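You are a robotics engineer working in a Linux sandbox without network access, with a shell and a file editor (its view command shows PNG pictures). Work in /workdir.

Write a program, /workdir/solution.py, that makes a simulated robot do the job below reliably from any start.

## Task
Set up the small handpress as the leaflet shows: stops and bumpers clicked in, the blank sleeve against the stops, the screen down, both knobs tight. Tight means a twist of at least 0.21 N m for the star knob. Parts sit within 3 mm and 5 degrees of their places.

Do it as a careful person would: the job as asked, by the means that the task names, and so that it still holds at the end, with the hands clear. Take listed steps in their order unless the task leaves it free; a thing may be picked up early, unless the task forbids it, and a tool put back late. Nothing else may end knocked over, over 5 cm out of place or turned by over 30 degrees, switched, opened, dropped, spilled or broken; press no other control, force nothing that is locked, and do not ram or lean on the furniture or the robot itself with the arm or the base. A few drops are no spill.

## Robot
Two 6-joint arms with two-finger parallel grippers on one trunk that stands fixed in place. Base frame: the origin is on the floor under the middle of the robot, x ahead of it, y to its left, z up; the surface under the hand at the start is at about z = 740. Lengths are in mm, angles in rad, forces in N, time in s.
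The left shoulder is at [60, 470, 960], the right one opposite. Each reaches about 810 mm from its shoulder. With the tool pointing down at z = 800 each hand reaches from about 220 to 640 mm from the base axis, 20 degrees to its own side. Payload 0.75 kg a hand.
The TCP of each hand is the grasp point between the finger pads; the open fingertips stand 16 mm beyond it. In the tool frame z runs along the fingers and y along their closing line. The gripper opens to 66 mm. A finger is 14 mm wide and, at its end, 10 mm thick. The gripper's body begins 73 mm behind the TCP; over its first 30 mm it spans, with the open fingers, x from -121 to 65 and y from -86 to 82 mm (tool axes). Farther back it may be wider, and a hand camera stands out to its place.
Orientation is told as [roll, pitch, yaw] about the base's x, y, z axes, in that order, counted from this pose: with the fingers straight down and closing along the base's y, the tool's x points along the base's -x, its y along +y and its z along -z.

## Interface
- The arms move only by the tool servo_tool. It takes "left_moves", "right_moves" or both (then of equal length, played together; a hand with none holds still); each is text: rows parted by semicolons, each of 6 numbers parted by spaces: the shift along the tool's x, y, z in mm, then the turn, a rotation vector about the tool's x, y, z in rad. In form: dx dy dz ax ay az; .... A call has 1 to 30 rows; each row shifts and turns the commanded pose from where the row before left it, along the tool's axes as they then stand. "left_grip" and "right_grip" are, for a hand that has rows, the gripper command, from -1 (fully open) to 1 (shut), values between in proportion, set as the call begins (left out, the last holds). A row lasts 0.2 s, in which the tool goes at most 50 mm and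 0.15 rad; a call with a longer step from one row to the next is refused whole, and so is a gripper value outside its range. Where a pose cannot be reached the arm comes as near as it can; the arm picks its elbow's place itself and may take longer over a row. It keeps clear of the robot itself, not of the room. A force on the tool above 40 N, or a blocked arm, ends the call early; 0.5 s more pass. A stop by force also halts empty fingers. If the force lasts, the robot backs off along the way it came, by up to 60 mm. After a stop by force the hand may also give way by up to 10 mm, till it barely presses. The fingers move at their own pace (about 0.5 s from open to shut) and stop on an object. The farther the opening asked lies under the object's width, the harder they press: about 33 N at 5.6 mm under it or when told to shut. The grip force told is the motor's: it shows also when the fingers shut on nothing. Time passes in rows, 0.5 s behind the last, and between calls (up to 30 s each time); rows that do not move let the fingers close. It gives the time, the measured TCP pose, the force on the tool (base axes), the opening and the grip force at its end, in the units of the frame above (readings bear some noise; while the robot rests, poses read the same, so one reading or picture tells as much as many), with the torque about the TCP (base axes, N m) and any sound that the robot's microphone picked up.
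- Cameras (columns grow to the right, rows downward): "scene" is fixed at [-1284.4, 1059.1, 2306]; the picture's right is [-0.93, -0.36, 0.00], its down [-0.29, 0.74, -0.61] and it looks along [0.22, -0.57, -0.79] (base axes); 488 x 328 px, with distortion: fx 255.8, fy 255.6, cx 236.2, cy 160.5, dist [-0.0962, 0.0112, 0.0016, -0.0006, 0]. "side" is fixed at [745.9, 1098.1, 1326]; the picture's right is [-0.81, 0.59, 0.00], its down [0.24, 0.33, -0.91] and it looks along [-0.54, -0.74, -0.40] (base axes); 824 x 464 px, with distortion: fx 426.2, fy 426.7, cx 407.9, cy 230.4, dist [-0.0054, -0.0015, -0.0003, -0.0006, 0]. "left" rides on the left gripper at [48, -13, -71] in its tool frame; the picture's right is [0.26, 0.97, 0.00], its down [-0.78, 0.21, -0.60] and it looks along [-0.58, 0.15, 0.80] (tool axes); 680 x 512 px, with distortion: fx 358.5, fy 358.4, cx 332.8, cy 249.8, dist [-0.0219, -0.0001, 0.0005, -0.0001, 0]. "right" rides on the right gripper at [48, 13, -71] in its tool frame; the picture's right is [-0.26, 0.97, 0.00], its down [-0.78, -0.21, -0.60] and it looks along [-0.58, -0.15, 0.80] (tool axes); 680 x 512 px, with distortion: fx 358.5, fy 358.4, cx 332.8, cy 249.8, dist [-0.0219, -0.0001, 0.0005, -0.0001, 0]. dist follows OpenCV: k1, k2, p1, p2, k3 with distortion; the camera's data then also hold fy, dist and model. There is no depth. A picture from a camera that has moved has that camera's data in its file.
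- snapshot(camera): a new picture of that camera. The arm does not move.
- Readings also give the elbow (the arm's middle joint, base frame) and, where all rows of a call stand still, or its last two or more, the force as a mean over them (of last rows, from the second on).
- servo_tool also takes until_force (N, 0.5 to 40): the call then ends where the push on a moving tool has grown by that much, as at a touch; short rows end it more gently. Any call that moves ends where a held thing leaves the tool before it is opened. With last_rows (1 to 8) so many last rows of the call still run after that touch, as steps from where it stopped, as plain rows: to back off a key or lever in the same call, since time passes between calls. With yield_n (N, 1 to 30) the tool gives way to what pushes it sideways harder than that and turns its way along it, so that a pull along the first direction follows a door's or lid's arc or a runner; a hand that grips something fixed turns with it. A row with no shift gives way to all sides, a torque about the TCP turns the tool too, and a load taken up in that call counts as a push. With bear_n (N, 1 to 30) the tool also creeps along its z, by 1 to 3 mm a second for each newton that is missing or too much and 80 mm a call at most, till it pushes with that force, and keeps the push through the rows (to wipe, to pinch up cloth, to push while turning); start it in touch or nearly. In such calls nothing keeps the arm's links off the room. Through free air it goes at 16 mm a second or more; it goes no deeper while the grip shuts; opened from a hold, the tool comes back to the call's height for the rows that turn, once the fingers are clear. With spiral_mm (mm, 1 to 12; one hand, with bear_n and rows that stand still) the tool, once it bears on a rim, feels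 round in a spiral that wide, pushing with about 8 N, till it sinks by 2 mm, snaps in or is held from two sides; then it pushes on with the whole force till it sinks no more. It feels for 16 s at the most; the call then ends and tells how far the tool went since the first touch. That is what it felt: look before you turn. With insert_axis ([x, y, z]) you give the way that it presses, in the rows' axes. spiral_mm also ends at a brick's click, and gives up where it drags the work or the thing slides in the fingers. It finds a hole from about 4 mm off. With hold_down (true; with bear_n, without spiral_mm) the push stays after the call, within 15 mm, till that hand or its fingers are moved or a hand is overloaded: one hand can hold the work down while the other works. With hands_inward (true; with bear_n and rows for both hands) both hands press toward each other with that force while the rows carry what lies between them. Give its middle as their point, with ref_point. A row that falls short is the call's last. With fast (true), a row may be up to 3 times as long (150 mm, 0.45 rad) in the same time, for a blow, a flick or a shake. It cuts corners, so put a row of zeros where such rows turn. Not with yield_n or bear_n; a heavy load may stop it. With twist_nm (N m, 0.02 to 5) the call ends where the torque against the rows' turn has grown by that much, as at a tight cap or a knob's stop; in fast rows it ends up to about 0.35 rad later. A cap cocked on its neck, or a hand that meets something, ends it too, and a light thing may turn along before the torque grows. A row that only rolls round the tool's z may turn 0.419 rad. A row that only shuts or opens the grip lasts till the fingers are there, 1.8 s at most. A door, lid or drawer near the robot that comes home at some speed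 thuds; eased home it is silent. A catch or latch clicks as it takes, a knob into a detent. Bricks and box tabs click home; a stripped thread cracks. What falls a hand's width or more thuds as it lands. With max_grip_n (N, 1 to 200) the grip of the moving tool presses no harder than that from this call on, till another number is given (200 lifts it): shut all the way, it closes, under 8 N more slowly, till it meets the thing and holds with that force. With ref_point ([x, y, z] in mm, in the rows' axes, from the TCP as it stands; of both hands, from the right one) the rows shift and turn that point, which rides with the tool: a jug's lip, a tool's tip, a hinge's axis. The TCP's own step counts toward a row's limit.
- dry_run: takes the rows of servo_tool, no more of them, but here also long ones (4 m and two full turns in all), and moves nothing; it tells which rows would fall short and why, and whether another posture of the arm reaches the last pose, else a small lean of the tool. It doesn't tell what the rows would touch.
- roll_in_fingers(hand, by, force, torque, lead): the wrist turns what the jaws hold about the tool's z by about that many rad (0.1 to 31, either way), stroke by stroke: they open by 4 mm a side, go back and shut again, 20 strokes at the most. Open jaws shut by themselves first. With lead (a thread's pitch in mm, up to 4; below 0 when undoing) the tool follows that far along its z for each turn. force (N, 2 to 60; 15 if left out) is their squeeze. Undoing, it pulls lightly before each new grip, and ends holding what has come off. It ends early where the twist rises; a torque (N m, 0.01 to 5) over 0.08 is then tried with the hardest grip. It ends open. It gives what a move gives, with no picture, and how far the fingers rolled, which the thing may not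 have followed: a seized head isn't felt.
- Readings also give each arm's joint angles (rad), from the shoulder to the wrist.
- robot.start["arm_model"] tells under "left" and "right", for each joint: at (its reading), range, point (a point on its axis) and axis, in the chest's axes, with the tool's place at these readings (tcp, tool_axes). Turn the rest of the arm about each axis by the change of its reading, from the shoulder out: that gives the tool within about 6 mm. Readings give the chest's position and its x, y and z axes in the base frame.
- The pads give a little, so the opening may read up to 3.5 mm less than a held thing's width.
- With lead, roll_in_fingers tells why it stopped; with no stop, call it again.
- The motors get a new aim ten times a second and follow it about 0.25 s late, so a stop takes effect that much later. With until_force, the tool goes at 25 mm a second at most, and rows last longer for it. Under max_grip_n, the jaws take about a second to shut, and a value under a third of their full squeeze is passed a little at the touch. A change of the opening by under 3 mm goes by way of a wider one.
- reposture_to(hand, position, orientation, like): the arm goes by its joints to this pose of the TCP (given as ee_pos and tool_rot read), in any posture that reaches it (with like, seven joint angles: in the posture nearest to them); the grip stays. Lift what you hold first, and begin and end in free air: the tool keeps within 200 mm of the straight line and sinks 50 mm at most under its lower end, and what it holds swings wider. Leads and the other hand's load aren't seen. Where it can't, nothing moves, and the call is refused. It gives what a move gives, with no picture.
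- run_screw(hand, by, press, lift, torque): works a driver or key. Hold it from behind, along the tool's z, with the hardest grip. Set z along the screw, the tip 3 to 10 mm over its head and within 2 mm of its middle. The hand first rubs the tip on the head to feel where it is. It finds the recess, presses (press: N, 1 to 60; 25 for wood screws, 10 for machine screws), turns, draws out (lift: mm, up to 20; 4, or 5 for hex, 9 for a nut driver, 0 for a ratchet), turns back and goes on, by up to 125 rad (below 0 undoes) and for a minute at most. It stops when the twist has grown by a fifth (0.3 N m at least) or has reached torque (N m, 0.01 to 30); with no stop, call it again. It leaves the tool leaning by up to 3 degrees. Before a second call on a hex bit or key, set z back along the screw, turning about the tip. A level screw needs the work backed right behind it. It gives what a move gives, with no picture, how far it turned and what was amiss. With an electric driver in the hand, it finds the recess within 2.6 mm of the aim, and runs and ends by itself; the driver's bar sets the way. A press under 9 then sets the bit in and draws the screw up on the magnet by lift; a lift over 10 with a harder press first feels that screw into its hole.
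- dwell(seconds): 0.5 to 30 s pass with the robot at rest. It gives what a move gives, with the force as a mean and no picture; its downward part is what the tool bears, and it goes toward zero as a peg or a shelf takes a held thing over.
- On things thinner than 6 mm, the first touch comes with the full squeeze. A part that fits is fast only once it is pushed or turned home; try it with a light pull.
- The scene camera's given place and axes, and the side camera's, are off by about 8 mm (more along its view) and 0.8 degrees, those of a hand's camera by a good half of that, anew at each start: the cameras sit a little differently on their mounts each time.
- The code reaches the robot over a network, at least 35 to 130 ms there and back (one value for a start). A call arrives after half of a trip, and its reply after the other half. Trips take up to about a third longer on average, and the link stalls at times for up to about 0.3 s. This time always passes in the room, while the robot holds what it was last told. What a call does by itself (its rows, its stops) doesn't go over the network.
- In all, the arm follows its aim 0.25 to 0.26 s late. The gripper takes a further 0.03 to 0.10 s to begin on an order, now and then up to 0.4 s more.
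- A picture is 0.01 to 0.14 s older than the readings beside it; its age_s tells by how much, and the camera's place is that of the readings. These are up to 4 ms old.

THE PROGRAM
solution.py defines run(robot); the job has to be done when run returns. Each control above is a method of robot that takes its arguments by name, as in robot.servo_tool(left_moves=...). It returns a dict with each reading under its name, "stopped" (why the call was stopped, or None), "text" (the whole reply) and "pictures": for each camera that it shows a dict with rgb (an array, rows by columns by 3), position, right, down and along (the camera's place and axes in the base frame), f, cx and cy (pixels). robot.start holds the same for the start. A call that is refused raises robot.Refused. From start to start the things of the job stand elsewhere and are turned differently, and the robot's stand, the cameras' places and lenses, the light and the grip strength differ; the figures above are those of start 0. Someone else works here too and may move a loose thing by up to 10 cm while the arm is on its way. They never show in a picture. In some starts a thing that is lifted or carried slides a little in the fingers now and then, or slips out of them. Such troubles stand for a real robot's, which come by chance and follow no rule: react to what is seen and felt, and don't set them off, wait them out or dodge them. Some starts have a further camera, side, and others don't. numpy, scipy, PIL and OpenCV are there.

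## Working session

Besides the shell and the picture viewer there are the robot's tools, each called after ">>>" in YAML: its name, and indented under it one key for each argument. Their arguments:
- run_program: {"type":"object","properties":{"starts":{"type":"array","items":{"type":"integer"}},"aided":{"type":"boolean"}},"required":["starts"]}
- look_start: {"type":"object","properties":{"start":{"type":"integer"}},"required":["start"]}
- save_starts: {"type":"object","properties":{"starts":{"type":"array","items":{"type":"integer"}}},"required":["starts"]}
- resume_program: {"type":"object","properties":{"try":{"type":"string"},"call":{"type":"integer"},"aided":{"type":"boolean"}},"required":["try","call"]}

Start 0 reads:
t: 0.0
left_ee_pos: [345.4, 66.9, 961.0]
left_tool_rot: [0.014, 0.011, -0.005]
left_wrist_force: [-0.4, -0.2, -0.5]
left_ft_torque: [-0.01, 0.02, 0.02]
left_gripper_width: 66.3
left_finger_force: 0.2
left_joint angles: [0.955, 0.513, 0.0, 1.164, 0.002, 1.484, 0.948]
left_elbow: [174.5, 308.5, 1192.4]
right_ee_pos: [364.0, -203.3, 989.3]
right_tool_rot: [-0.012, 0.01, 0.003]
right_wrist_force: [0.5, -0.2, -0.1]
right_ft_torque: [0.0, -0.04, -0.01]
right_gripper_width: 65.7
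right_finger_force: 0.1
right_joint angles: [0.721, 0.182, 0.0, 1.574, -0.002, 1.401, 0.717]
right_elbow: [145.5, -397.0, 1243.7]
chest position: [0.1, 0.1, 960.1]
chest axes: [[1.0, 0.0, 0.0], [0.0, 1.0, 0.0], [0.0, 0.0, 1.0]]
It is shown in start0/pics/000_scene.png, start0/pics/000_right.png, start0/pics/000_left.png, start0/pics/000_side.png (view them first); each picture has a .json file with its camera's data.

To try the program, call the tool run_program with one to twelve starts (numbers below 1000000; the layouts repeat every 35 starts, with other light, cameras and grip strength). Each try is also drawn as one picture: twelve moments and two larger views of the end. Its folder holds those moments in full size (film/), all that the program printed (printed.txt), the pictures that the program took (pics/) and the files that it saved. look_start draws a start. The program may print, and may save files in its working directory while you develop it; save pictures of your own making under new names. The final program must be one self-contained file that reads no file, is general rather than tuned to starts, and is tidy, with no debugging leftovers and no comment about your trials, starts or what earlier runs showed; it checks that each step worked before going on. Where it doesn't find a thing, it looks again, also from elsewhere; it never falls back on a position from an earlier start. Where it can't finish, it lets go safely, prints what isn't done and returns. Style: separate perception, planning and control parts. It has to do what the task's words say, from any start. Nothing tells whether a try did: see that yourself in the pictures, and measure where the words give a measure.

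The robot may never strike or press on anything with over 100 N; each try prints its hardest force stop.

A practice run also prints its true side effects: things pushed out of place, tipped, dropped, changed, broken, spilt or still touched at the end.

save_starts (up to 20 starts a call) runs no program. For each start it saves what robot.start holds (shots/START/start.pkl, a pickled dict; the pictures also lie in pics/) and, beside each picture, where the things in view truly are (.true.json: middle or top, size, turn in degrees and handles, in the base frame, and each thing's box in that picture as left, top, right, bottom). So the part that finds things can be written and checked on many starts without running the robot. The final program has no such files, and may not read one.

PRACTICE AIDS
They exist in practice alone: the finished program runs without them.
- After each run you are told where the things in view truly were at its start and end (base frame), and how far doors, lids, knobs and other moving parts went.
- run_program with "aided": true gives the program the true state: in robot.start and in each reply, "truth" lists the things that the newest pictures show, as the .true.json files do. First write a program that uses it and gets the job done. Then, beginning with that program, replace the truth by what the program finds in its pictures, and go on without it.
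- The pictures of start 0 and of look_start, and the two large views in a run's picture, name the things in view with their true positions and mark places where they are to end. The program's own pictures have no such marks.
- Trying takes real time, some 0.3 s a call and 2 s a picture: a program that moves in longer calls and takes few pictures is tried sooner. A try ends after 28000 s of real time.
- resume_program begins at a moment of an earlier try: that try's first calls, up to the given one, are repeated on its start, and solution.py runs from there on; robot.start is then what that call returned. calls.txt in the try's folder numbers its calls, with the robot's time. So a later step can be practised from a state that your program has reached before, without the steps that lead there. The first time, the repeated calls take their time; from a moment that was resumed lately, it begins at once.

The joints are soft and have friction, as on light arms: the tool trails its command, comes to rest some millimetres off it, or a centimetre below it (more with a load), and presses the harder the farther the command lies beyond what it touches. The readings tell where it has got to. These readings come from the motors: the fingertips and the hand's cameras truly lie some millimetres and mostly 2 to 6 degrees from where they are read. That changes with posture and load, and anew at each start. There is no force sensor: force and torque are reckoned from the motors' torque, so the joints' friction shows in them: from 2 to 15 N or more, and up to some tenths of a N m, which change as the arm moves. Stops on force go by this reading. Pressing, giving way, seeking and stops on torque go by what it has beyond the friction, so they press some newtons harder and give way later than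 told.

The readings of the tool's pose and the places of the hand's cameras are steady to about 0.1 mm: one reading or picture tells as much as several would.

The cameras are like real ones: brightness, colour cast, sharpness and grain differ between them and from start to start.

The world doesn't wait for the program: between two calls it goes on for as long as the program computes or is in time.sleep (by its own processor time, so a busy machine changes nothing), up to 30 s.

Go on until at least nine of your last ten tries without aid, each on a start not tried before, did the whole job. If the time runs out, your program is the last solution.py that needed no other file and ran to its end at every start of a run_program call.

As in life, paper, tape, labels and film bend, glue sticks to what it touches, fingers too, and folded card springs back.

```bash
cd /workdir; ls -laR . | head -60; cat start0/pics/*.json
```

```text
.:
total 16
drwxr-xr-x  4 agent agent 4096 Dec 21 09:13 .
drwxr-xr-x 22 root  root  4096 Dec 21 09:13 ..
drwxr-xr-x  2 agent agent 4096 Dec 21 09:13 pics
drwxr-xr-x  3 agent agent 4096 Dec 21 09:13 start0

./pics:
total 8
drwxr-xr-x 2 agent agent 4096 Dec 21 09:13 .
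drwxr-xr-x 4 agent agent 4096 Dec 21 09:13 ..

./start0:
total 12
drwxr-xr-x 3 agent agent 4096 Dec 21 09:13 .
drwxr-xr-x 4 agent agent 4096 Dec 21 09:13 ..
drwxr-xr-x 2 agent agent 4096 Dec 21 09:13 pics

./start0/pics:
total 1604
drwxr-xr-x 2 agent agent   4096 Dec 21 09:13 .
drwxr-xr-x 3 agent agent   4096 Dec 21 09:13 ..
-rw-r--r-- 1 agent agent    273 Jan  1  1970 000_left.json
-rw-r--r-- 1 agent agent 403574 Jan  1  1970 000_left.png
-rw-r--r-- 1 agent agent    278 Jan  1  1970 000_right.json
-rw-r--r-- 1 agent agent 427055 Jan  1  1970 000_right.png
-rw-r--r-- 1 agent agent    279 Jan  1  1970 000_scene.json
-rw-r--r-- 1 agent agent 248138 Jan  1  1970 000_scene.png
-rw-r--r-- 1 agent agent    276 Jan  1  1970 000_side.json
-rw-r--r-- 1 agent agent 531239 Jan  1  1970 000_side.png
{"position": [297.9, 52.9, 1031.4], "right": [-0.2504, 0.968, 0.0146], "down": [0.7831, 0.1936, 0.591], "along": [0.5692, 0.1595, -0.8066], "f": 358.5, "cx": 332.8, "cy": 249.8, "fy": 358.4, "dist": [-0.0219, -0.0001, 0.0005, -0.0001, 0], "model": "radial", "age_s": 0.026}{"position": [316.2, -189.8, 1060.8], "right": [0.253, 0.9674, -0.0153], "down": [0.7831, -0.1954, 0.5904], "along": [0.5682, -0.1613, -0.8069], "f": 358.5, "cx": 332.8, "cy": 249.8, "fy": 358.4, "dist": [-0.0219, -0.0001, 0.0005, -0.0001, 0], "model": "radial", "age_s": 0.047}{"position": [-1284.4, 1059.1, 2306.0], "right": [-0.9319, -0.3626, 0.0], "down": [-0.2865, 0.7362, -0.6132], "along": [0.2224, -0.5714, -0.7899], "f": 255.8, "cx": 236.2, "cy": 160.5, "fy": 255.6, "dist": [-0.0962, 0.0112, 0.0016, -0.0006, 0], "model": "radial", "age_s": 0.085}{"position": [745.9, 1098.1, 1326.0], "right": [-0.8101, 0.5862, 0.0], "down": [0.2373, 0.328, -0.9144], "along": [-0.536, -0.7408, -0.4049], "f": 426.2, "cx": 407.9, "cy":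 230.4, "fy": 426.7, "dist": [-0.0054, -0.0015, -0.0003, -0.0006, 0], "model": "radial", "age_s": 0.054}
```

View /workdir/start0/pics/000_scene.png

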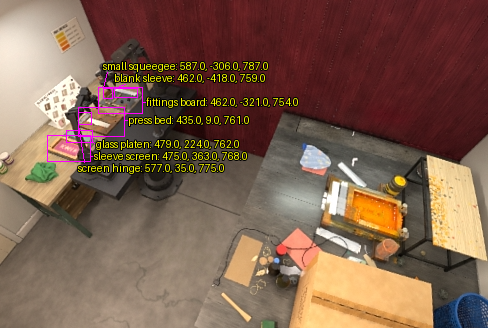

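View /workdir/start0/pics/000_right.png

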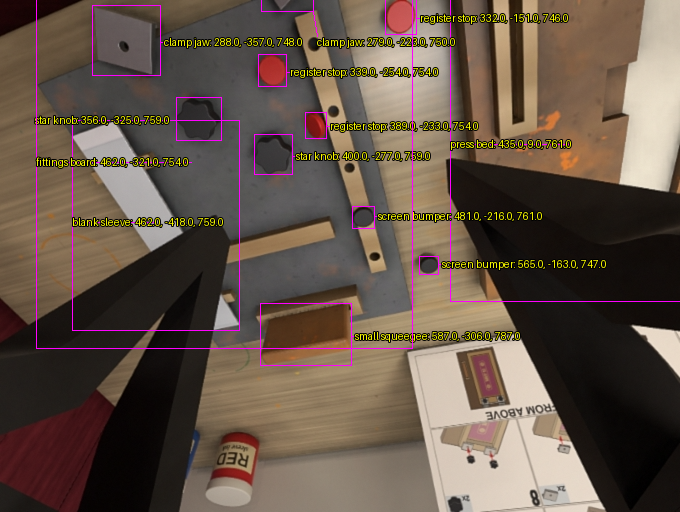

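View /workdir/start0/pics/000_left.png

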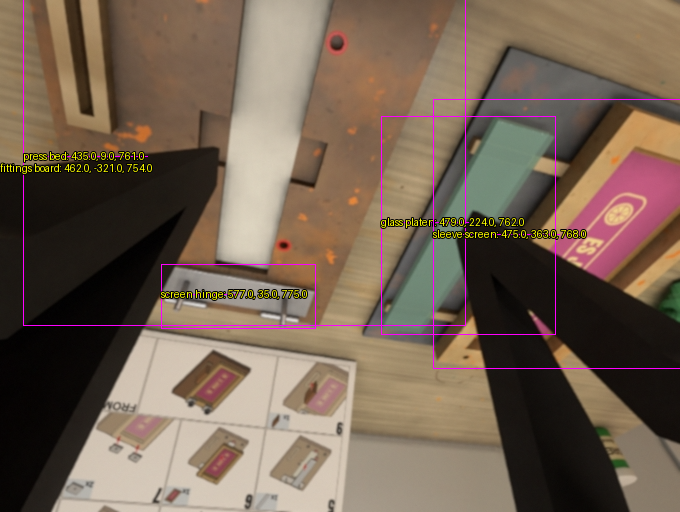

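View /workdir/start0/pics/000_side.png

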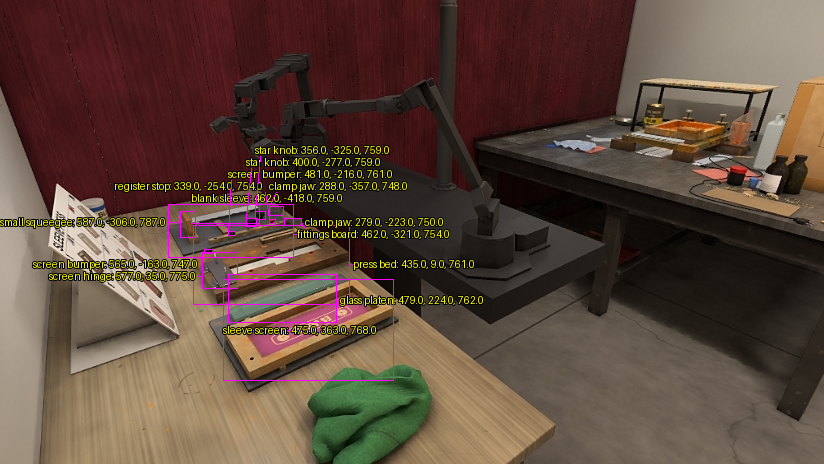

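>>> save_starts:
  starts: [0,1,2,3,4,5,6,7,8,9,10,11,12,13,14,15,16,17,18,19]

```text
shots/0: start.pkl, pics/000_scene.true.json, pics/000_right.true.json, pics/000_left.true.json, pics/000_side.true.json
shots/1: start.pkl, pics/000_scene.true.json, pics/000_right.true.json, pics/000_left.true.json, pics/000_side.true.json
shots/2: start.pkl, pics/000_scene.true.json, pics/000_right.true.json, pics/000_left.true.json, pics/000_side.true.json
shots/3: start.pkl, pics/000_scene.true.json, pics/000_right.true.json, pics/000_left.true.json, pics/000_side.true.json
shots/4: start.pkl, pics/000_scene.true.json, pics/000_right.true.json, pics/000_left.true.json, pics/000_side.true.json
shots/5: start.pkl, pics/000_scene.true.json, pics/000_right.true.json, pics/000_left.true.json, pics/000_side.true.json
shots/6: start.pkl, pics/000_scene.true.json, pics/000_right.true.json, pics/000_left.true.json, pics/000_side.true.json
shots/7: start.pkl, pics/000_scene.true.json, pics/000_right.true.json, pics/000_left.true.json, pics/000_side.true.json
shots/8: start.pkl, pics/000_scene.true.json, pics/000_right.true.json, pics/000_left.true.json, pics/000_side.true.json
shots/9: start.pkl, pics/000_scene.true.json, pics/000_right.true.json, pics/000_left.true.json, pics/000_side.true.json
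shots/10: start.pkl, pics/000_scene.true.json, pics/000_right.true.json, pics/000_left.true.json, pics/000_side.true.json
shots/11: start.pkl, pics/000_scene.true.json, pics/000_right.true.json, pics/000_left.true.json, pics/000_side.true.json
shots/12: start.pkl, pics/000_scene.true.json, pics/000_right.true.json, pics/000_left.true.json, pics/000_side.true.json
shots/13: start.pkl, pics/000_scene.true.json, pics/000_right.true.json, pics/000_left.true.json, pics/000_side.true.json
shots/14: start.pkl, pics/000_scene.true.json, pics/000_right.true.json, pics/000_left.true.json, pics/000_side.true.json
shots/15: start.pkl, pics/000_scene.true.json, pics/000_right.true.json, pics/000_left.true.json, pics/000_side.true.json
shots/16: start.pkl, pics/000_scene.true.json, pics/000_right.true.json, pics/000_left.true.json, pics/000_side.true.json
shots/17: start.pkl, pics/000_scene.true.json, pics/000_right.true.json, pics/000_left.true.json, pics/000_side.true.json
shots/18: start.pkl, pics/000_scene.true.json, pics/000_right.true.json, pics/000_left.true.json, pics/000_side.true.json
shots/19: start.pkl, pics/000_scene.true.json, pics/000_right.true.json, pics/000_left.true.json, pics/000_side.true.json
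```

```bash
cd /workdir; ls shots/0 shots/0/*; nproc; free -g; python3 -c "import cv2,scipy,numpy,sys;print(cv2.__version__,scipy.__version__,numpy.__version__,sys.version)"; pip list 2>/dev/null
```

```text
shots/0/start.pkl

shots/0:
pics
start.pkl

shots/0/pics:
000_left.json
000_left.png
000_left.true.json
000_right.json
000_right.png
000_right.true.json
000_scene.json
000_scene.png
000_scene.true.json
000_side.json
000_side.png
000_side.true.json
2
               total        used        free      shared  buff/cache   available
Mem:               3           0           3           0           0           3
Swap:              0           0           0
4.12.0 1.16.1 2.3.5 3.13.15 (main, Aug  5 2026, 12:25:43) [GCC 15.3.0]
```

```bash
cd /workdir; cat shots/0/pics/000_side.true.json; echo; cat shots/0/pics/000_right.true.json; echo;  cat shots/0/pics/000_left.true.json; python3 -c "
import pickle
s=pickle.load(open('shots/0/start.pkl','rb'))
for k,v in s.items():
    if k=='pictures':
        for c,p in v.items(): print(c,{a:(b if a!='rgb' else b.shape) for a,b in p.items()})
    else: print(k,':',v)
"
```

```text
{"time_s": 0.0, "things": [{"name": "press bed", "centre": [435.0, 9.0, 761.0], "size": [240.0, 360.0, 42.0], "yaw": -90.0, "tilt": 0, "foot_top_z": [740.0, 782.0], "box": [193, 225, 349, 304]}, {"name": "glass platen", "centre": [479.0, 224.0, 762.0], "size": [50.0, 252.0, 9.0], "yaw": -88.0, "tilt": 0, "foot_top_z": [758.0, 767.0], "box": [228, 274, 336, 322]}, {"name": "blank sleeve", "centre": [462.0, -418.0, 759.0], "size": [250.0, 44.0, 3.0], "yaw": 0.0, "tilt": 0, "foot_top_z": [758.0, 761.0], "box": [191, 204, 259, 223]}, {"name": "sleeve screen", "centre": [475.0, 363.0, 768.0], "size": [160.0, 320.0, 20.0], "yaw": -88.0, "tilt": 0, "foot_top_z":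 [758.0, 778.0], "box": [223, 279, 393, 380]}, {"name": "clamp jaw", "centre": [288.0, -357.0, 748.0], "size": [42.0, 36.0, 16.0], "yaw": 58.0, "tilt": 0, "foot_top_z": [740.0, 756.0], "box": [269, 206, 283, 215]}, {"name": "clamp jaw", "centre": [279.0, -223.0, 750.0], "size": [42.0, 36.0, 16.0], "yaw": 21.0, "tilt": 15, "foot_top_z": [735.0, 765.0], "box": [284, 218, 301, 225]}, {"name": "small squeegee", "centre": [587.0, -306.0, 787.0], "size": [94.0, 18.0, 73.0], "yaw": -90.0, "tilt": 0, "foot_top_z": [751.0, 824.0], "box": [180, 211, 195, 237]}, {"name": "register stop", "centre": [339.0, -254.0, 754.0], "size": [22.0, 22.0, 13.0], "yaw": -103.0, "tilt": 0, "foot_top_z": [748.0, 761.0], "box": [269, 219, 275, 223]}, {"name": "register stop", "centre": [389.0, -233.0, 754.0], "size": [22.0, 22.0, 13.0], "yaw": 74.0, "tilt": 48, "foot_top_z": [741.0, 768.0]}, {"name": "register stop", "centre": [332.0, -151.0, 746.0], "size": [22.0, 22.0, 13.0], "yaw": 35.0, "tilt": 0, "foot_top_z": [740.0, 753.0]}, {"name": "screen bumper", "centre": [481.0, -216.0, 761.0], "size": [20.0, 20.0, 14.0], "yaw": -90.0, "tilt": 0, "foot_top_z": [753.0, 768.0], "box": [228, 231, 235, 235]}, {"name": "screen bumper", "centre": [565.0, -163.0, 747.0], "size": [20.0, 20.0, 14.0], "yaw": -65.0, "tilt": 0, "foot_top_z": [740.0, 754.0], "box": [204, 249, 213, 253]}, {"name": "star knob", "centre": [400.0, -277.0, 759.0], "size": [32.0, 32.0, 23.0], "yaw": -94.0, "tilt": 0, "foot_top_z": [748.0, 771.0], "box": [246, 218, 256, 226]}, {"name": "star knob", "centre": [356.0, -325.0, 759.0], "size": [32.0, 32.0, 23.0], "yaw": 7.0, "tilt": 0, "foot_top_z": [748.0, 771.0], "box": [255, 211, 265, 219]}, {"name": "fittings board", "centre": [462.0, -321.0, 754.0], "size": [260.0, 340.0, 29.0], "yaw": -90.0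, "tilt": 0, "foot_top_z": [740.0, 769.0], "box": [168, 204, 293, 257]}, {"name": "screen hinge", "centre": [577.0, 35.0, 775.0], "moves": "turns", "axis": [-0.01, 1.0, 0.0], "pivot": [602.0, 10.0, 777.0], "now": -0.0, "shut_open": [0.0, 65.0], "box": [202, 252, 237, 288]}]}
{"time_s": 0.0, "things": [{"name": "press bed", "centre": [435.0, 9.0, 761.0], "size": [240.0, 360.0, 42.0], "yaw": -90.0, "tilt": 0, "foot_top_z": [740.0, 782.0], "box": [450, -18, 686, 301]}, {"name": "glass platen", "centre": [479.0, 224.0, 762.0], "size": [50.0, 252.0, 9.0], "yaw": -88.0, "tilt": 0, "foot_top_z": [758.0, 767.0]}, {"name": "blank sleeve", "centre": [462.0, -418.0, 759.0], "size": [250.0, 44.0, 3.0], "yaw": 0.0, "tilt": 0, "foot_top_z": [758.0, 761.0], "box": [72, 120, 239, 330]}, {"name": "sleeve screen", "centre": [475.0, 363.0, 768.0], "size": [160.0, 320.0, 20.0], "yaw": -88.0, "tilt": 0, "foot_top_z": [758.0, 778.0]}, {"name": "clamp jaw", "centre": [288.0, -357.0, 748.0], "size": [42.0, 36.0, 16.0], "yaw": 58.0, "tilt": 0, "foot_top_z": [740.0, 756.0], "box": [92, 5, 160, 75]}, {"name": "clamp jaw", "centre": [279.0, -223.0, 750.0], "size": [42.0, 36.0, 16.0], "yaw": 21.0, "tilt": 15, "foot_top_z": [735.0, 765.0], "box": [261, -19, 313, 11]}, {"name": "small squeegee", "centre": [587.0, -306.0, 787.0], "size": [94.0, 18.0, 73.0], "yaw": -90.0, "tilt": 0, "foot_top_z": [751.0, 824.0], "box": [260, 303, 351, 365]}, {"name": "register stop", "centre": [339.0, -254.0, 754.0], "size": [22.0, 22.0, 13.0], "yaw": -103.0, "tilt": 0, "foot_top_z": [748.0, 761.0], "box": [258, 54, 286, 86]}, {"name": "register stop", "centre": [389.0, -233.0, 754.0], "size": [22.0, 22.0, 13.0], "yaw": 74.0, "tilt": 48, "foot_top_z": [741.0, 768.0], "box": [305, 112, 326, 138]}, {"name": "register stop",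 "centre": [332.0, -151.0, 746.0], "size": [22.0, 22.0, 13.0], "yaw": 35.0, "tilt": 0, "foot_top_z": [740.0, 753.0], "box": [385, -1, 416, 34]}, {"name": "screen bumper", "centre": [481.0, -216.0, 761.0], "size": [20.0, 20.0, 14.0], "yaw": -90.0, "tilt": 0, "foot_top_z": [753.0, 768.0], "box": [352, 206, 374, 228]}, {"name": "screen bumper", "centre": [565.0, -163.0, 747.0], "size": [20.0, 20.0, 14.0], "yaw": -65.0, "tilt": 0, "foot_top_z": [740.0, 754.0], "box": [419, 256, 438, 274]}, {"name": "star knob", "centre": [400.0, -277.0, 759.0], "size": [32.0, 32.0, 23.0], "yaw": -94.0, "tilt": 0, "foot_top_z": [748.0, 771.0], "box": [254, 134, 292, 174]}, {"name": "star knob", "centre": [356.0, -325.0, 759.0], "size": [32.0, 32.0, 23.0], "yaw": 7.0, "tilt": 0, "foot_top_z": [748.0, 771.0], "box": [176, 97, 221, 140]}, {"name": "fittings board", "centre": [462.0, -321.0, 754.0], "size": [260.0, 340.0, 29.0], "yaw": -90.0, "tilt": 0, "foot_top_z": [740.0, 769.0], "box": [36, -19, 412, 348]}, {"name": "screen hinge", "centre": [577.0, 35.0, 775.0], "moves": "turns", "axis": [-0.01, 1.0, 0.0], "pivot": [602.0, 10.0, 777.0], "now": -0.0, "shut_open": [0.0, 65.0]}]}
{"time_s": 0.0, "things": [{"name": "press bed", "centre": [435.0, 9.0, 761.0], "size": [240.0, 360.0, 42.0], "yaw": -90.0, "tilt": 0, "foot_top_z": [740.0, 782.0], "box": [23, -18, 465, 325]}, {"name": "glass platen", "centre": [479.0, 224.0, 762.0], "size": [50.0, 252.0, 9.0], "yaw": -88.0, "tilt": 0, "foot_top_z": [758.0, 767.0], "box": [381, 116, 555, 334]}, {"name": "blank sleeve", "centre": [462.0, -418.0, 759.0], "size": [250.0, 44.0, 3.0], "yaw": 0.0, "tilt": 0, "foot_top_z": [758.0, 761.0]}, {"name": "sleeve screen", "centre": [475.0, 363.0, 768.0], "size": [160.0, 320.0, 20.0], "yaw": -88.0, "tilt": 0, "foot_top_z":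 [758.0, 778.0], "box": [433, 99, 685, 368]}, {"name": "clamp jaw", "centre": [288.0, -357.0, 748.0], "size": [42.0, 36.0, 16.0], "yaw": 58.0, "tilt": 0, "foot_top_z": [740.0, 756.0]}, {"name": "clamp jaw", "centre": [279.0, -223.0, 750.0], "size": [42.0, 36.0, 16.0], "yaw": 21.0, "tilt": 15, "foot_top_z": [735.0, 765.0]}, {"name": "small squeegee", "centre": [587.0, -306.0, 787.0], "size": [94.0, 18.0, 73.0], "yaw": -90.0, "tilt": 0, "foot_top_z": [751.0, 824.0]}, {"name": "register stop", "centre": [339.0, -254.0, 754.0], "size": [22.0, 22.0, 13.0], "yaw": -103.0, "tilt": 0, "foot_top_z": [748.0, 761.0]}, {"name": "register stop", "centre": [389.0, -233.0, 754.0], "size": [22.0, 22.0, 13.0], "yaw": 74.0, "tilt": 48, "foot_top_z": [741.0, 768.0]}, {"name": "register stop", "centre": [332.0, -151.0, 746.0], "size": [22.0, 22.0, 13.0], "yaw": 35.0, "tilt": 0, "foot_top_z": [740.0, 753.0]}, {"name": "screen bumper", "centre": [481.0, -216.0, 761.0], "size": [20.0, 20.0, 14.0], "yaw": -90.0, "tilt": 0, "foot_top_z": [753.0, 768.0]}, {"name": "screen bumper", "centre": [565.0, -163.0, 747.0], "size": [20.0, 20.0, 14.0], "yaw": -65.0, "tilt": 0, "foot_top_z": [740.0, 754.0]}, {"name": "star knob", "centre": [400.0, -277.0, 759.0], "size": [32.0, 32.0, 23.0], "yaw": -94.0, "tilt": 0, "foot_top_z": [748.0, 771.0]}, {"name": "star knob", "centre": [356.0, -325.0, 759.0], "size": [32.0, 32.0, 23.0], "yaw": 7.0, "tilt": 0, "foot_top_z": [748.0, 771.0]}, {"name": "fittings board", "centre": [462.0, -321.0, 754.0], "size": [260.0, 340.0, 29.0], "yaw": -90.0, "tilt": 0, "foot_top_z": [740.0, 769.0], "box": [-20, 150, -13, 171]}, {"name": "screen hinge", "centre": [577.0, 35.0, 775.0], "moves": "turns", "axis": [-0.01, 1.0, 0.0], "pivot": [602.0, 10.0, 777.0], "now": -0.0, "shut_open":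 [0.0, 65.0], "box": [161, 264, 315, 328]}]}stopped : None
text : t: 0.0
left_ee_pos: [345.4, 66.9, 961.0]
left_tool_rot: [0.014, 0.011, -0.005]
left_wrist_force: [-0.4, -0.2, -0.5]
left_ft_torque: [-0.01, 0.02, 0.02]
left_gripper_width: 66.3
left_finger_force: 0.2
left_joint angles: [0.955, 0.513, 0.0, 1.164, 0.002, 1.484, 0.948]
left_elbow: [174.5, 308.5, 1192.4]
right_ee_pos: [364.0, -203.3, 989.3]
right_tool_rot: [-0.012, 0.01, 0.003]
right_wrist_force: [0.5, -0.2, -0.1]
right_ft_torque: [0.0, -0.04, -0.01]
right_gripper_width: 65.7
right_finger_force: 0.1
right_joint angles: [0.721, 0.182, 0.0, 1.574, -0.002, 1.401, 0.717]
right_elbow: [145.5, -397.0, 1243.7]
chest position: [0.1, 0.1, 960.1]
chest axes: [[1.0, 0.0, 0.0], [0.0, 1.0, 0.0], [0.0, 0.0, 1.0]]
t : 0.0
left_ee_pos : [345.4, 66.9, 961.0]
left_tool_rot : [0.014, 0.011, -0.005]
left_wrist_force : [-0.4, -0.2, -0.5]
left_ft_torque : [-0.01, 0.02, 0.02]
left_gripper_width : 66.3
left_finger_force : 0.2
left_joint angles : [0.955, 0.513, 0.0, 1.164, 0.002, 1.484, 0.948]
left_elbow : [174.5, 308.5, 1192.4]
right_ee_pos : [364.0, -203.3, 989.3]
right_tool_rot : [-0.012, 0.01, 0.003]
right_wrist_force : [0.5, -0.2, -0.1]
right_ft_torque : [0.0, -0.04, -0.01]
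right_gripper_width : 65.7
right_finger_force : 0.1
right_joint angles : [0.721, 0.182, 0.0, 1.574, -0.002, 1.401, 0.717]
right_elbow : [145.5, -397.0, 1243.7]
chest position : [0.1, 0.1, 960.1]
chest axes : [[1.0, 0.0, 0.0], [0.0, 1.0, 0.0], [0.0, 0.0, 1.0]]
scene {'position': array([-1284.4,  1059.1,  2306. ]), 'right': array([-0.9319, -0.3626,  0.    ]), 'down': array([-0.2865,  0.7362, -0.6132]), 'along': array([ 0.2224, -0.5714, -0.7899]), 'f': 255.8, 'cx': 236.2, 'cy': 160.5, 'fy': 255.6, 'dist': array([-0.0962,  0.0112,  0.0016, -0.0006,  0.    ]), 'model': 'radial', 'age_s': 0.085, 'rgb': (328, 488, 3)}
right {'position': array([ 316.2, -189.8, 1060.8]), 'right': array([ 0.253 ,  0.9674, -0.0153]), 'down': array([ 0.7831, -0.1954,  0.5904]), 'along': array([ 0.5682, -0.1613, -0.8069]), 'f': 358.5, 'cx': 332.8, 'cy': 249.8, 'fy': 358.4, 'dist': array([-0.0219, -0.0001,  0.0005, -0.0001,  0.    ]), 'model': 'radial', 'age_s': 0.047, 'rgb': (512, 680, 3)}
left {'position': array([ 297.9,   52.9, 1031.4]), 'right': array([-0.2504,  0.968 ,  0.0146]), 'down': array([0.7831, 0.1936, 0.591 ]), 'along': array([ 0.5692,  0.1595, -0.8066]), 'f': 358.5, 'cx': 332.8, 'cy': 249.8, 'fy': 358.4, 'dist': array([-0.0219, -0.0001,  0.0005, -0.0001,  0.    ]), 'model': 'radial', 'age_s': 0.026, 'rgb': (512, 680, 3)}
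side {'position': array([ 745.9, 1098.1, 1326. ]), 'right': array([-0.8101,  0.5862,  0.    ]), 'down': array([ 0.2373,  0.328 , -0.9144]), 'along': array([-0.536 , -0.7408, -0.4049]), 'f': 426.2, 'cx': 407.9, 'cy': 230.4, 'fy': 426.7, 'dist': array([-0.0054, -0.0015, -0.0003, -0.0006,  0.    ]), 'model': 'radial', 'age_s': 0.054, 'rgb': (464, 824, 3)}
arm_model : {'left': {'at': [0.95435, 0.51225, 0.0, 1.16344, 0.00105, 1.48301, 0.94806], 'range': [[-3.05433, 3.05433], [-1.81514, 1.22173], [0.0, 0.0], [0.03491, 3.10669], [-3.05433, 3.05433], [-1.8326, 2.19911], [-3.05433, 3.05433]], 'point': [[60.0, 470.0, -48.0], [60.0, 470.0, 0.0], [60.0, 470.0, 0.0], [175.0, 307.7, 232.3], [290.0, 145.4, 211.3], [347.5, 64.2, 200.9], [346.4, 65.6, 96.1]], 'axis': [[0.0, 0.0, -1.0], [0.816, 0.5781, 0.0], [0.0, 0.0, 0.0], [0.816, 0.5781, 0.0], [-0.5749, 0.8115, 0.1048], [0.8159, 0.5782, -0.001], [0.0108, -0.0135, 0.9999]], 'slides': [False, False, False, False, False, False, False], 'tcp': [345.4, 66.9, 1.1], 'tool_axes': [[-0.9999, 0.0053, 0.01], [0.0055, 0.9999, 0.0134], [-0.01, 0.0135, -0.9999]]}, 'right': {'at': [0.72065, 0.18186, 0.0, 1.57446, -0.00105, 1.40167, 0.71663], 'range': [[-3.05433, 3.05433], [-1.81514, 1.22173], [0.0, 0.0], [0.03491, 3.10669], [-3.05433, 3.05433], [-1.8326, 2.19911], [-3.05433, 3.05433]], 'point': [[60.0, -470.0, -48.0], [60.0, -470.0, 0.0], [60.0, -470.0, 0.0], [144.8, -395.5, 284.3], [292.5, -265.8, 247.4], [366.3, -201.0, 228.9], [365.1, -202.2, 124.2]], 'axis': [[0.0, 0.0, 1.0], [-0.6598, 0.7514, 0.0], [0.0, 0.0, 0.0], [-0.6598, 0.7514, 0.0], [0.7385, 0.6485, -0.1844], [-0.66, 0.7513, -0.001], [-0.0117, -0.0116, -0.9999]], 'slides': [False, False, False, False, False, False, False], 'tcp': [364.1, -203.3, 29.2], 'tool_axes': [[-0.9999, -0.0034, 0.0109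], [-0.0035, 0.9999, -0.0116], [-0.0109, -0.0116, -0.9999]]}}
```

>>> save_starts:
  starts: [20,21,22,23,24,25,26,27,28,29,30,31,32,33,34]

```text
shots/20: start.pkl, pics/000_scene.true.json, pics/000_right.true.json, pics/000_left.true.json, pics/000_side.true.json
shots/21: start.pkl, pics/000_scene.true.json, pics/000_right.true.json, pics/000_left.true.json, pics/000_side.true.json
shots/22: start.pkl, pics/000_scene.true.json, pics/000_right.true.json, pics/000_left.true.json, pics/000_side.true.json
shots/23: start.pkl, pics/000_scene.true.json, pics/000_right.true.json, pics/000_left.true.json, pics/000_side.true.json
shots/24: start.pkl, pics/000_scene.true.json, pics/000_right.true.json, pics/000_left.true.json, pics/000_side.true.json
shots/25: start.pkl, pics/000_scene.true.json, pics/000_right.true.json, pics/000_left.true.json, pics/000_side.true.json
shots/26: start.pkl, pics/000_scene.true.json, pics/000_right.true.json, pics/000_left.true.json, pics/000_side.true.json
shots/27: start.pkl, pics/000_scene.true.json, pics/000_right.true.json, pics/000_left.true.json, pics/000_side.true.json
shots/28: start.pkl, pics/000_scene.true.json, pics/000_right.true.json, pics/000_left.true.json, pics/000_side.true.json
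shots/29: start.pkl, pics/000_scene.true.json, pics/000_right.true.json, pics/000_left.true.json, pics/000_side.true.json
shots/30: start.pkl, pics/000_scene.true.json, pics/000_right.true.json, pics/000_left.true.json, pics/000_side.true.json
shots/31: start.pkl, pics/000_scene.true.json, pics/000_right.true.json, pics/000_left.true.json, pics/000_side.true.json
shots/32: start.pkl, pics/000_scene.true.json, pics/000_right.true.json, pics/000_left.true.json, pics/000_side.true.json
shots/33: start.pkl, pics/000_scene.true.json, pics/000_right.true.json, pics/000_left.true.json, pics/000_side.true.json
shots/34: start.pkl, pics/000_scene.true.json, pics/000_right.true.json, pics/000_left.true.json, pics/000_side.true.json
```

```bash
cd /workdir; mkdir -p v; python3 -c "
from PIL import Image
for k in range(3):
  W=Image.new('RGB',(680*2*1,512*3))
  for i in range(3):
    s=k*3+i
    W.paste(Image.open(f'shots/{s}/pics/000_left.png').rotate(180),(0,512*i))
    W.paste(Image.open(f'shots/{s}/pics/000_right.png').rotate(180),(680,512*i))
  W.save(f'v/m{k}.png')
"
python3 - <<'E'
import json
for s in range(35):
    T={}
    for c in ['scene','side','left','right']:
        try: d=json.load(open(f'/workdir/shots/{s}/pics/000_{c}.true.json'))
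        except: continue
        for t in d['things']:
            T[(t['name'],tuple(t['centre']))]=t
    print('start',s)
    if s<6:
      for k,t in T.items(): print('   ',t['name'],t['centre'],t.get('size'),t.get('yaw'),t.get('tilt'),t.get('pivot',''))
    else:
      print('   ',[(t['name'],t['centre'],t.get('yaw')) for t in T.values() if t['name'] in ('press bed','fittings board','sleeve screen','glass platen')])
E
```

```text
start 0
    press bed [435.0, 9.0, 761.0] [240.0, 360.0, 42.0] -90.0 0 
    glass platen [479.0, 224.0, 762.0] [50.0, 252.0, 9.0] -88.0 0 
    blank sleeve [462.0, -418.0, 759.0] [250.0, 44.0, 3.0] 0.0 0 
    sleeve screen [475.0, 363.0, 768.0] [160.0, 320.0, 20.0] -88.0 0 
    clamp jaw [288.0, -357.0, 748.0] [42.0, 36.0, 16.0] 58.0 0 
    clamp jaw [279.0, -223.0, 750.0] [42.0, 36.0, 16.0] 21.0 15 
    small squeegee [587.0, -306.0, 787.0] [94.0, 18.0, 73.0] -90.0 0 
    register stop [339.0, -254.0, 754.0] [22.0, 22.0, 13.0] -103.0 0 
    register stop [389.0, -233.0, 754.0] [22.0, 22.0, 13.0] 74.0 48 
    register stop [332.0, -151.0, 746.0] [22.0, 22.0, 13.0] 35.0 0 
    screen bumper [481.0, -216.0, 761.0] [20.0, 20.0, 14.0] -90.0 0 
    screen bumper [565.0, -163.0, 747.0] [20.0, 20.0, 14.0] -65.0 0 
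    star knob [400.0, -277.0, 759.0] [32.0, 32.0, 23.0] -94.0 0 
    star knob [356.0, -325.0, 759.0] [32.0, 32.0, 23.0] 7.0 0 
    fittings board [462.0, -321.0, 754.0] [260.0, 340.0, 29.0] -90.0 0 
    screen hinge [577.0, 35.0, 775.0] None None None [602.0, 10.0, 777.0]
start 1
    press bed [472.0, -50.0, 761.0] [240.0, 360.0, 42.0] -90.0 0 
    glass platen [461.0, 158.0, 762.0] [50.0, 252.0, 9.0] -94.0 0 
    blank sleeve [475.0, -467.0, 759.0] [250.0, 44.0, 3.0] -1.0 0 
    sleeve screen [468.0, 363.0, 768.0] [160.0, 320.0, 20.0] 86.0 0 
    clamp jaw [540.0, -375.0, 752.0] [42.0, 36.0, 16.0] 178.0 14 
    clamp jaw [506.0, -544.0, 744.0] [42.0, 36.0, 16.0] -5.0 14 
    small squeegee [601.0, -357.0, 787.0] [94.0, 18.0, 73.0] -91.0 0 
    register stop [360.0, -308.0, 754.0] [22.0, 22.0, 13.0] -96.0 180 
    register stop [437.0, -306.0, 754.0] [22.0, 22.0, 13.0] -152.0 180 
    register stop [412.0, -207.0, 746.0] [22.0, 22.0, 13.0] 36.0 0 
    screen bumper [497.0, -265.0, 761.0] [20.0, 20.0, 14.0] -91.0 0 
    screen bumper [520.0, -224.0, 747.0] [20.0, 20.0, 14.0] 47.0 0 
    star knob [415.0, -339.0, 759.0] [32.0, 32.0, 23.0] 147.0 0 
    star knob [391.0, -392.0, 759.0] [32.0, 32.0, 23.0] -91.0 0 
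    screen board [467.0, 255.0, 749.0] [260.0, 340.0, 18.0] -94.0 0 
    screen hinge [614.0, -25.0, 775.0] None None None [639.0, -50.0, 777.0]
start 2
    press bed [522.0, 100.0, 761.0] [240.0, 360.0, 42.0] -90.0 0 
    glass platen [511.0, 333.0, 762.0] [50.0, 252.0, 9.0] -85.0 0 
    blank sleeve [503.0, -318.0, 759.0] [250.0, 44.0, 3.0] -2.0 0 
    sleeve screen [500.0, 472.0, 768.0] [160.0, 320.0, 20.0] -85.0 0 
    clamp jaw [477.0, -184.0, 752.0] [42.0, 36.0, 16.0] -7.0 14 
    clamp jaw [697.0, -181.0, 748.0] [42.0, 36.0, 16.0] 43.0 28 
    small squeegee [631.0, -210.0, 787.0] [94.0, 18.0, 73.0] -92.0 0 
    register stop [323.0, -57.0, 746.0] [22.0, 22.0, 13.0] -64.0 0 
    register stop [438.0, -61.0, 746.0] [22.0, 22.0, 13.0] -44.0 0 
    register stop [462.0, -133.0, 754.0] [22.0, 22.0, 13.0] -4.0 48 
    screen bumper [511.0, -59.0, 747.0] [20.0, 20.0, 14.0] -116.0 0 
    screen bumper [627.0, -124.0, 755.0] [20.0, 20.0, 14.0] 116.0 0 
    star knob [422.0, -174.0, 759.0] [32.0, 32.0, 23.0] -92.0 0 
    star knob [343.0, -210.0, 759.0] [32.0, 32.0, 23.0] -47.0 0 
    fittings board [506.0, -221.0, 754.0] [260.0, 340.0, 29.0] -92.0 0 
start 3
    press bed [472.0, -50.0, 761.0] [240.0, 360.0, 42.0] -90.0 0 
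    glass platen [450.0, 192.0, 762.0] [50.0, 252.0, 9.0] -88.0 0 
    blank sleeve [474.0, -487.0, 759.0] [250.0, 44.0, 3.0] 0.0 0 
    sleeve screen [476.0, 384.0, 768.0] [160.0, 320.0, 20.0] -91.0 0 
    clamp jaw [548.0, -372.0, 752.0] [42.0, 36.0, 16.0] 130.0 14 
    clamp jaw [655.0, -383.0, 748.0] [42.0, 36.0, 16.0] -137.0 0 
    small squeegee [599.0, -375.0, 787.0] [94.0, 18.0, 73.0] -90.0 0 
    register stop [467.0, -215.0, 746.0] [22.0, 22.0, 13.0] -52.0 48 
    register stop [438.0, -218.0, 746.0] [22.0, 22.0, 13.0] 35.0 180 
    screen bumper [514.0, -304.0, 755.0] [20.0, 20.0, 14.0] 2.0 0 
    screen bumper [550.0, -250.0, 747.0] [20.0, 20.0, 14.0] -175.0 0 
    star knob [426.0, -367.0, 759.0] [32.0, 32.0, 23.0] -87.0 0 
    star knob [423.0, -426.0, 759.0] [32.0, 32.0, 23.0] 101.0 0 
    fittings board [474.0, -390.0, 754.0] [260.0, 340.0, 29.0] -90.0 0 
    screen board [446.0, 288.0, 749.0] [260.0, 340.0, 18.0] -88.0 0 
    screen hinge [614.0, -25.0, 775.0] None None None [639.0, -50.0, 777.0]
start 4
    press bed [472.0, -100.0, 761.0] [240.0, 360.0, 42.0] -90.0 0 
    glass platen [458.0, 134.0, 762.0] [50.0, 252.0, 9.0] -89.0 0 
    blank sleeve [462.0, -507.0, 759.0] [250.0, 44.0, 3.0] 0.0 0 
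    sleeve screen [449.0, 332.0, 768.0] [160.0, 320.0, 20.0] 89.0 0 
    clamp jaw [286.0, -360.0, 748.0] [42.0, 36.0, 16.0] 41.0 0 
    clamp jaw [659.0, -383.0, 744.0] [42.0, 36.0, 16.0] -99.0 14 
    small squeegee [587.0, -395.0, 787.0] [94.0, 18.0, 73.0] -90.0 0 
    register stop [321.0, -251.0, 746.0] [22.0, 22.0, 13.0] 107.0 0 
    register stop [382.0, -252.0, 746.0] [22.0, 22.0, 13.0] 98.0 0 
    screen bumper [490.0, -261.0, 747.0] [20.0, 20.0, 14.0] 1.0 56 
    screen bumper [572.0, -286.0, 755.0] [20.0, 20.0, 14.0] -90.0 0 
    star knob [379.0, -353.0, 759.0] [32.0, 32.0, 23.0] 138.0 0 
    star knob [377.0, -433.0, 759.0] [32.0, 32.0, 23.0] -90.0 0 
    screen board [457.0, 231.0, 749.0] [260.0, 340.0, 18.0] -89.0 0 
    screen hinge [614.0, -75.0, 775.0] None None None [639.0, -100.0, 777.0]
    fittings board [462.0, -410.0, 754.0] [260.0, 340.0, 29.0] -90.0 0 
start 5
    press bed [472.0, 0.0, 761.0] [240.0, 360.0, 42.0] -90.0 0 
    glass platen [441.0, 213.0, 762.0] [50.0, 252.0, 9.0] -95.0 0 
    blank sleeve [462.0, -407.0, 759.0] [250.0, 44.0, 3.0] 0.0 0 
    sleeve screen [497.0, 380.0, 768.0] [160.0, 320.0, 20.0] -114.0 0 
    clamp jaw [415.0, -262.0, 752.0] [42.0, 36.0, 16.0] -148.0 14 
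    clamp jaw [488.0, -476.0, 744.0] [42.0, 36.0, 16.0] -91.0 14 
    small squeegee [587.0, -295.0, 787.0] [94.0, 18.0, 73.0] -90.0 0 
    register stop [324.0, -161.0, 746.0] [22.0, 22.0, 13.0] 156.0 0 
    register stop [408.0, -161.0, 746.0] [22.0, 22.0, 13.0] -16.0 0 
    register stop [432.0, -205.0, 760.0] [22.0, 22.0, 13.0] -90.0 0 
    screen bumper [476.0, -154.0, 747.0] [20.0, 20.0, 14.0] -50.0 0 
    screen bumper [532.0, -205.0, 761.0] [20.0, 20.0, 14.0] -90.0 0 
    star knob [355.0, -230.0, 759.0] [32.0, 32.0, 23.0] 75.0 0 
    star knob [358.0, -349.0, 759.0] [32.0, 32.0, 23.0] 57.0 0 
    fittings board [462.0, -310.0, 754.0] [260.0, 340.0, 29.0] -90.0 0 
    screen hinge [614.0, 25.0, 775.0] None None None [639.0, 0.0, 777.0]
start 6
    [('press bed', [472.0, 0.0, 761.0], -90.0), ('glass platen', [467.0, 222.0, 762.0], -83.0), ('sleeve screen', [450.0, 360.0, 768.0], -83.0), ('fittings board', [462.0, -310.0, 754.0], -90.0)]
start 7
    [('press bed', [472.0, -50.0, 761.0], -90.0), ('glass platen', [477.0, 167.0, 762.0], -93.0), ('sleeve screen', [485.0, 306.0, 768.0], -93.0), ('fittings board', [475.0, -368.0, 754.0], -88.0)]
start 8
    [('press bed', [522.0, -50.0, 761.0], -90.0), ('glass platen', [535.0, 185.0, 762.0], -94.0), ('sleeve screen', [545.0, 324.0, 768.0], -94.0), ('fittings board', [512.0, -366.0, 754.0], -89.0)]
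start 9
    [('press bed', [522.0, 0.0, 761.0], -90.0), ('glass platen', [494.0, 210.0, 762.0], -90.0), ('sleeve screen', [525.0, 390.0, 768.0], 83.0), ('fittings board', [500.0, -315.0, 754.0], -90.0)]
start 10
    [('press bed', [472.0, 50.0, 761.0], -90.0), ('glass platen', [469.0, 275.0, 762.0], -98.0), ('sleeve screen', [443.0, 434.0, 768.0], 81.0), ('fittings board', [462.0, -260.0, 754.0], -90.0)]
start 11
    [('press bed', [472.0, 0.0, 761.0], -90.0), ('glass platen', [456.0, 231.0, 762.0], -95.0), ('sleeve screen', [467.0, 370.0, 768.0], -95.0), ('fittings board', [462.0, -338.0, 754.0], -97.0)]
start 12
    [('press bed', [520.0, -28.0, 761.0], 96.0), ('glass platen', [514.0, 180.0, 762.0], -95.0), ('sleeve screen', [514.0, 349.0, 768.0], 76.0), ('fittings board', [532.0, -381.0, 754.0], -94.0)]
start 13
    [('press bed', [472.0, 0.0, 761.0], -90.0), ('glass platen', [468.0, 226.0, 762.0], -85.0), ('sleeve screen', [456.0, 365.0, 768.0], -85.0), ('fittings board', [444.0, -317.0, 754.0], -90.0)]
start 14
    [('press bed', [472.0, 0.0, 761.0], -90.0), ('glass platen', [462.0, 217.0, 762.0], -98.0), ('sleeve screen', [481.0, 355.0, 768.0], -98.0), ('fittings board', [462.0, -310.0, 754.0], -90.0)]
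start 15
    [('press bed', [522.0, -50.0, 761.0], -90.0), ('glass platen', [509.0, 152.0, 762.0], -87.0), ('sleeve screen', [472.0, 352.0, 768.0], -78.0), ('fittings board', [512.0, -360.0, 754.0], -90.0)]
start 16
    [('press bed', [472.0, 0.0, 761.0], -90.0), ('glass platen', [444.0, 203.0, 762.0], -98.0), ('sleeve screen', [496.0, 389.0, 768.0], 93.0), ('fittings board', [462.0, -310.0, 754.0], -90.0)]
start 17
    [('press bed', [472.0, -100.0, 761.0], -90.0), ('glass platen', [480.0, 135.0, 762.0], -79.0), ('sleeve screen', [455.0, 272.0, 768.0], -79.0), ('fittings board', [462.0, -410.0, 754.0], -90.0)]
start 18
    [('press bed', [545.0, 3.0, 761.0], 90.0), ('glass platen', [576.0, 229.0, 762.0], -86.0), ('sleeve screen', [565.0, 368.0, 768.0], -86.0), ('fittings board', [562.0, -310.0, 754.0], -90.0)]
start 19
    [('press bed', [472.0, 50.0, 761.0], -90.0), ('glass platen', [476.0, 278.0, 762.0], -87.0), ('sleeve screen', [468.0, 417.0, 768.0], -87.0), ('fittings board', [462.0, -260.0, 754.0], -90.0)]
start 20
    [('press bed', [472.0, 0.0, 761.0], -90.0), ('glass platen', [471.0, 242.0, 762.0], -88.0), ('sleeve screen', [507.0, 376.0, 768.0], 98.0), ('fittings board', [462.0, -310.0, 754.0], -90.0)]
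start 21
    [('press bed', [522.0, 0.0, 761.0], -90.0), ('glass platen', [525.0, 213.0, 762.0], -95.0), ('sleeve screen', [499.0, 383.0, 768.0], 79.0), ('fittings board', [512.0, -310.0, 754.0], -90.0)]
start 22
    [('press bed', [472.0, -50.0, 761.0], -90.0), ('glass platen', [478.0, 172.0, 762.0], -92.0), ('sleeve screen', [483.0, 311.0, 768.0], -92.0)]
start 23
    [('press bed', [472.0, 100.0, 761.0], -90.0), ('glass platen', [440.0, 330.0, 762.0], -94.0), ('sleeve screen', [449.0, 469.0, 768.0], -94.0)]
start 24
    [('press bed', [522.0, -50.0, 761.0], -90.0), ('glass platen', [507.0, 150.0, 762.0], -91.0), ('sleeve screen', [535.0, 322.0, 768.0], -83.0), ('fittings board', [515.0, -363.0, 754.0], -89.0)]
start 25
    [('press bed', [472.0, 0.0, 761.0], -90.0), ('glass platen', [467.0, 216.0, 762.0], -90.0), ('sleeve screen', [485.0, 404.0, 768.0], -94.0), ('fittings board', [462.0, -310.0, 754.0], -90.0)]
start 26
    [('press bed', [472.0, 0.0, 761.0], -90.0), ('glass platen', [488.0, 242.0, 762.0], -86.0), ('sleeve screen', [478.0, 381.0, 768.0], -86.0), ('fittings board', [448.0, -334.0, 754.0], -94.0)]
start 27
    [('press bed', [472.0, 0.0, 761.0], -90.0), ('glass platen', [442.0, 225.0, 762.0], -94.0), ('sleeve screen', [452.0, 363.0, 768.0], -94.0), ('fittings board', [450.0, -320.0, 754.0], -88.0)]
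start 28
    [('press bed', [472.0, 0.0, 761.0], -90.0), ('glass platen', [474.0, 233.0, 762.0], -86.0), ('sleeve screen', [465.0, 372.0, 768.0], -86.0), ('fittings board', [462.0, -310.0, 754.0], -90.0)]
start 29
    [('press bed', [472.0, 50.0, 761.0], -90.0), ('glass platen', [482.0, 289.0, 762.0], -88.0), ('sleeve screen', [478.0, 428.0, 768.0], -88.0), ('fittings board', [465.0, -295.0, 754.0], -88.0)]
start 30
    [('press bed', [472.0, 50.0, 761.0], -90.0), ('glass platen', [464.0, 288.0, 762.0], -86.0), ('sleeve screen', [453.0, 426.0, 768.0], -86.0), ('fittings board', [482.0, -259.0, 754.0], -90.0)]
start 31
    [('press bed', [472.0, 50.0, 761.0], -90.0), ('glass platen', [462.0, 263.0, 762.0], -90.0), ('sleeve screen', [462.0, 402.0, 768.0], -90.0), ('fittings board', [474.0, -277.0, 754.0], -93.0)]
start 32
    [('press bed', [472.0, -100.0, 761.0], -90.0), ('glass platen', [473.0, 131.0, 762.0], -83.0), ('sleeve screen', [457.0, 269.0, 768.0], -83.0), ('fittings board', [462.0, -410.0, 754.0], -90.0)]
start 33
    [('press bed', [472.0, -50.0, 761.0], -90.0), ('glass platen', [479.0, 156.0, 762.0], -93.0), ('sleeve screen', [507.0, 316.0, 768.0], 79.0), ('fittings board', [466.0, -364.0, 754.0], -89.0)]
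start 34
    [('press bed', [472.0, 0.0, 761.0], -90.0), ('glass platen', [482.0, 214.0, 762.0], -93.0), ('sleeve screen', [491.0, 353.0, 768.0], -93.0), ('fittings board', [462.0, -310.0, 754.0], -90.0)]
```

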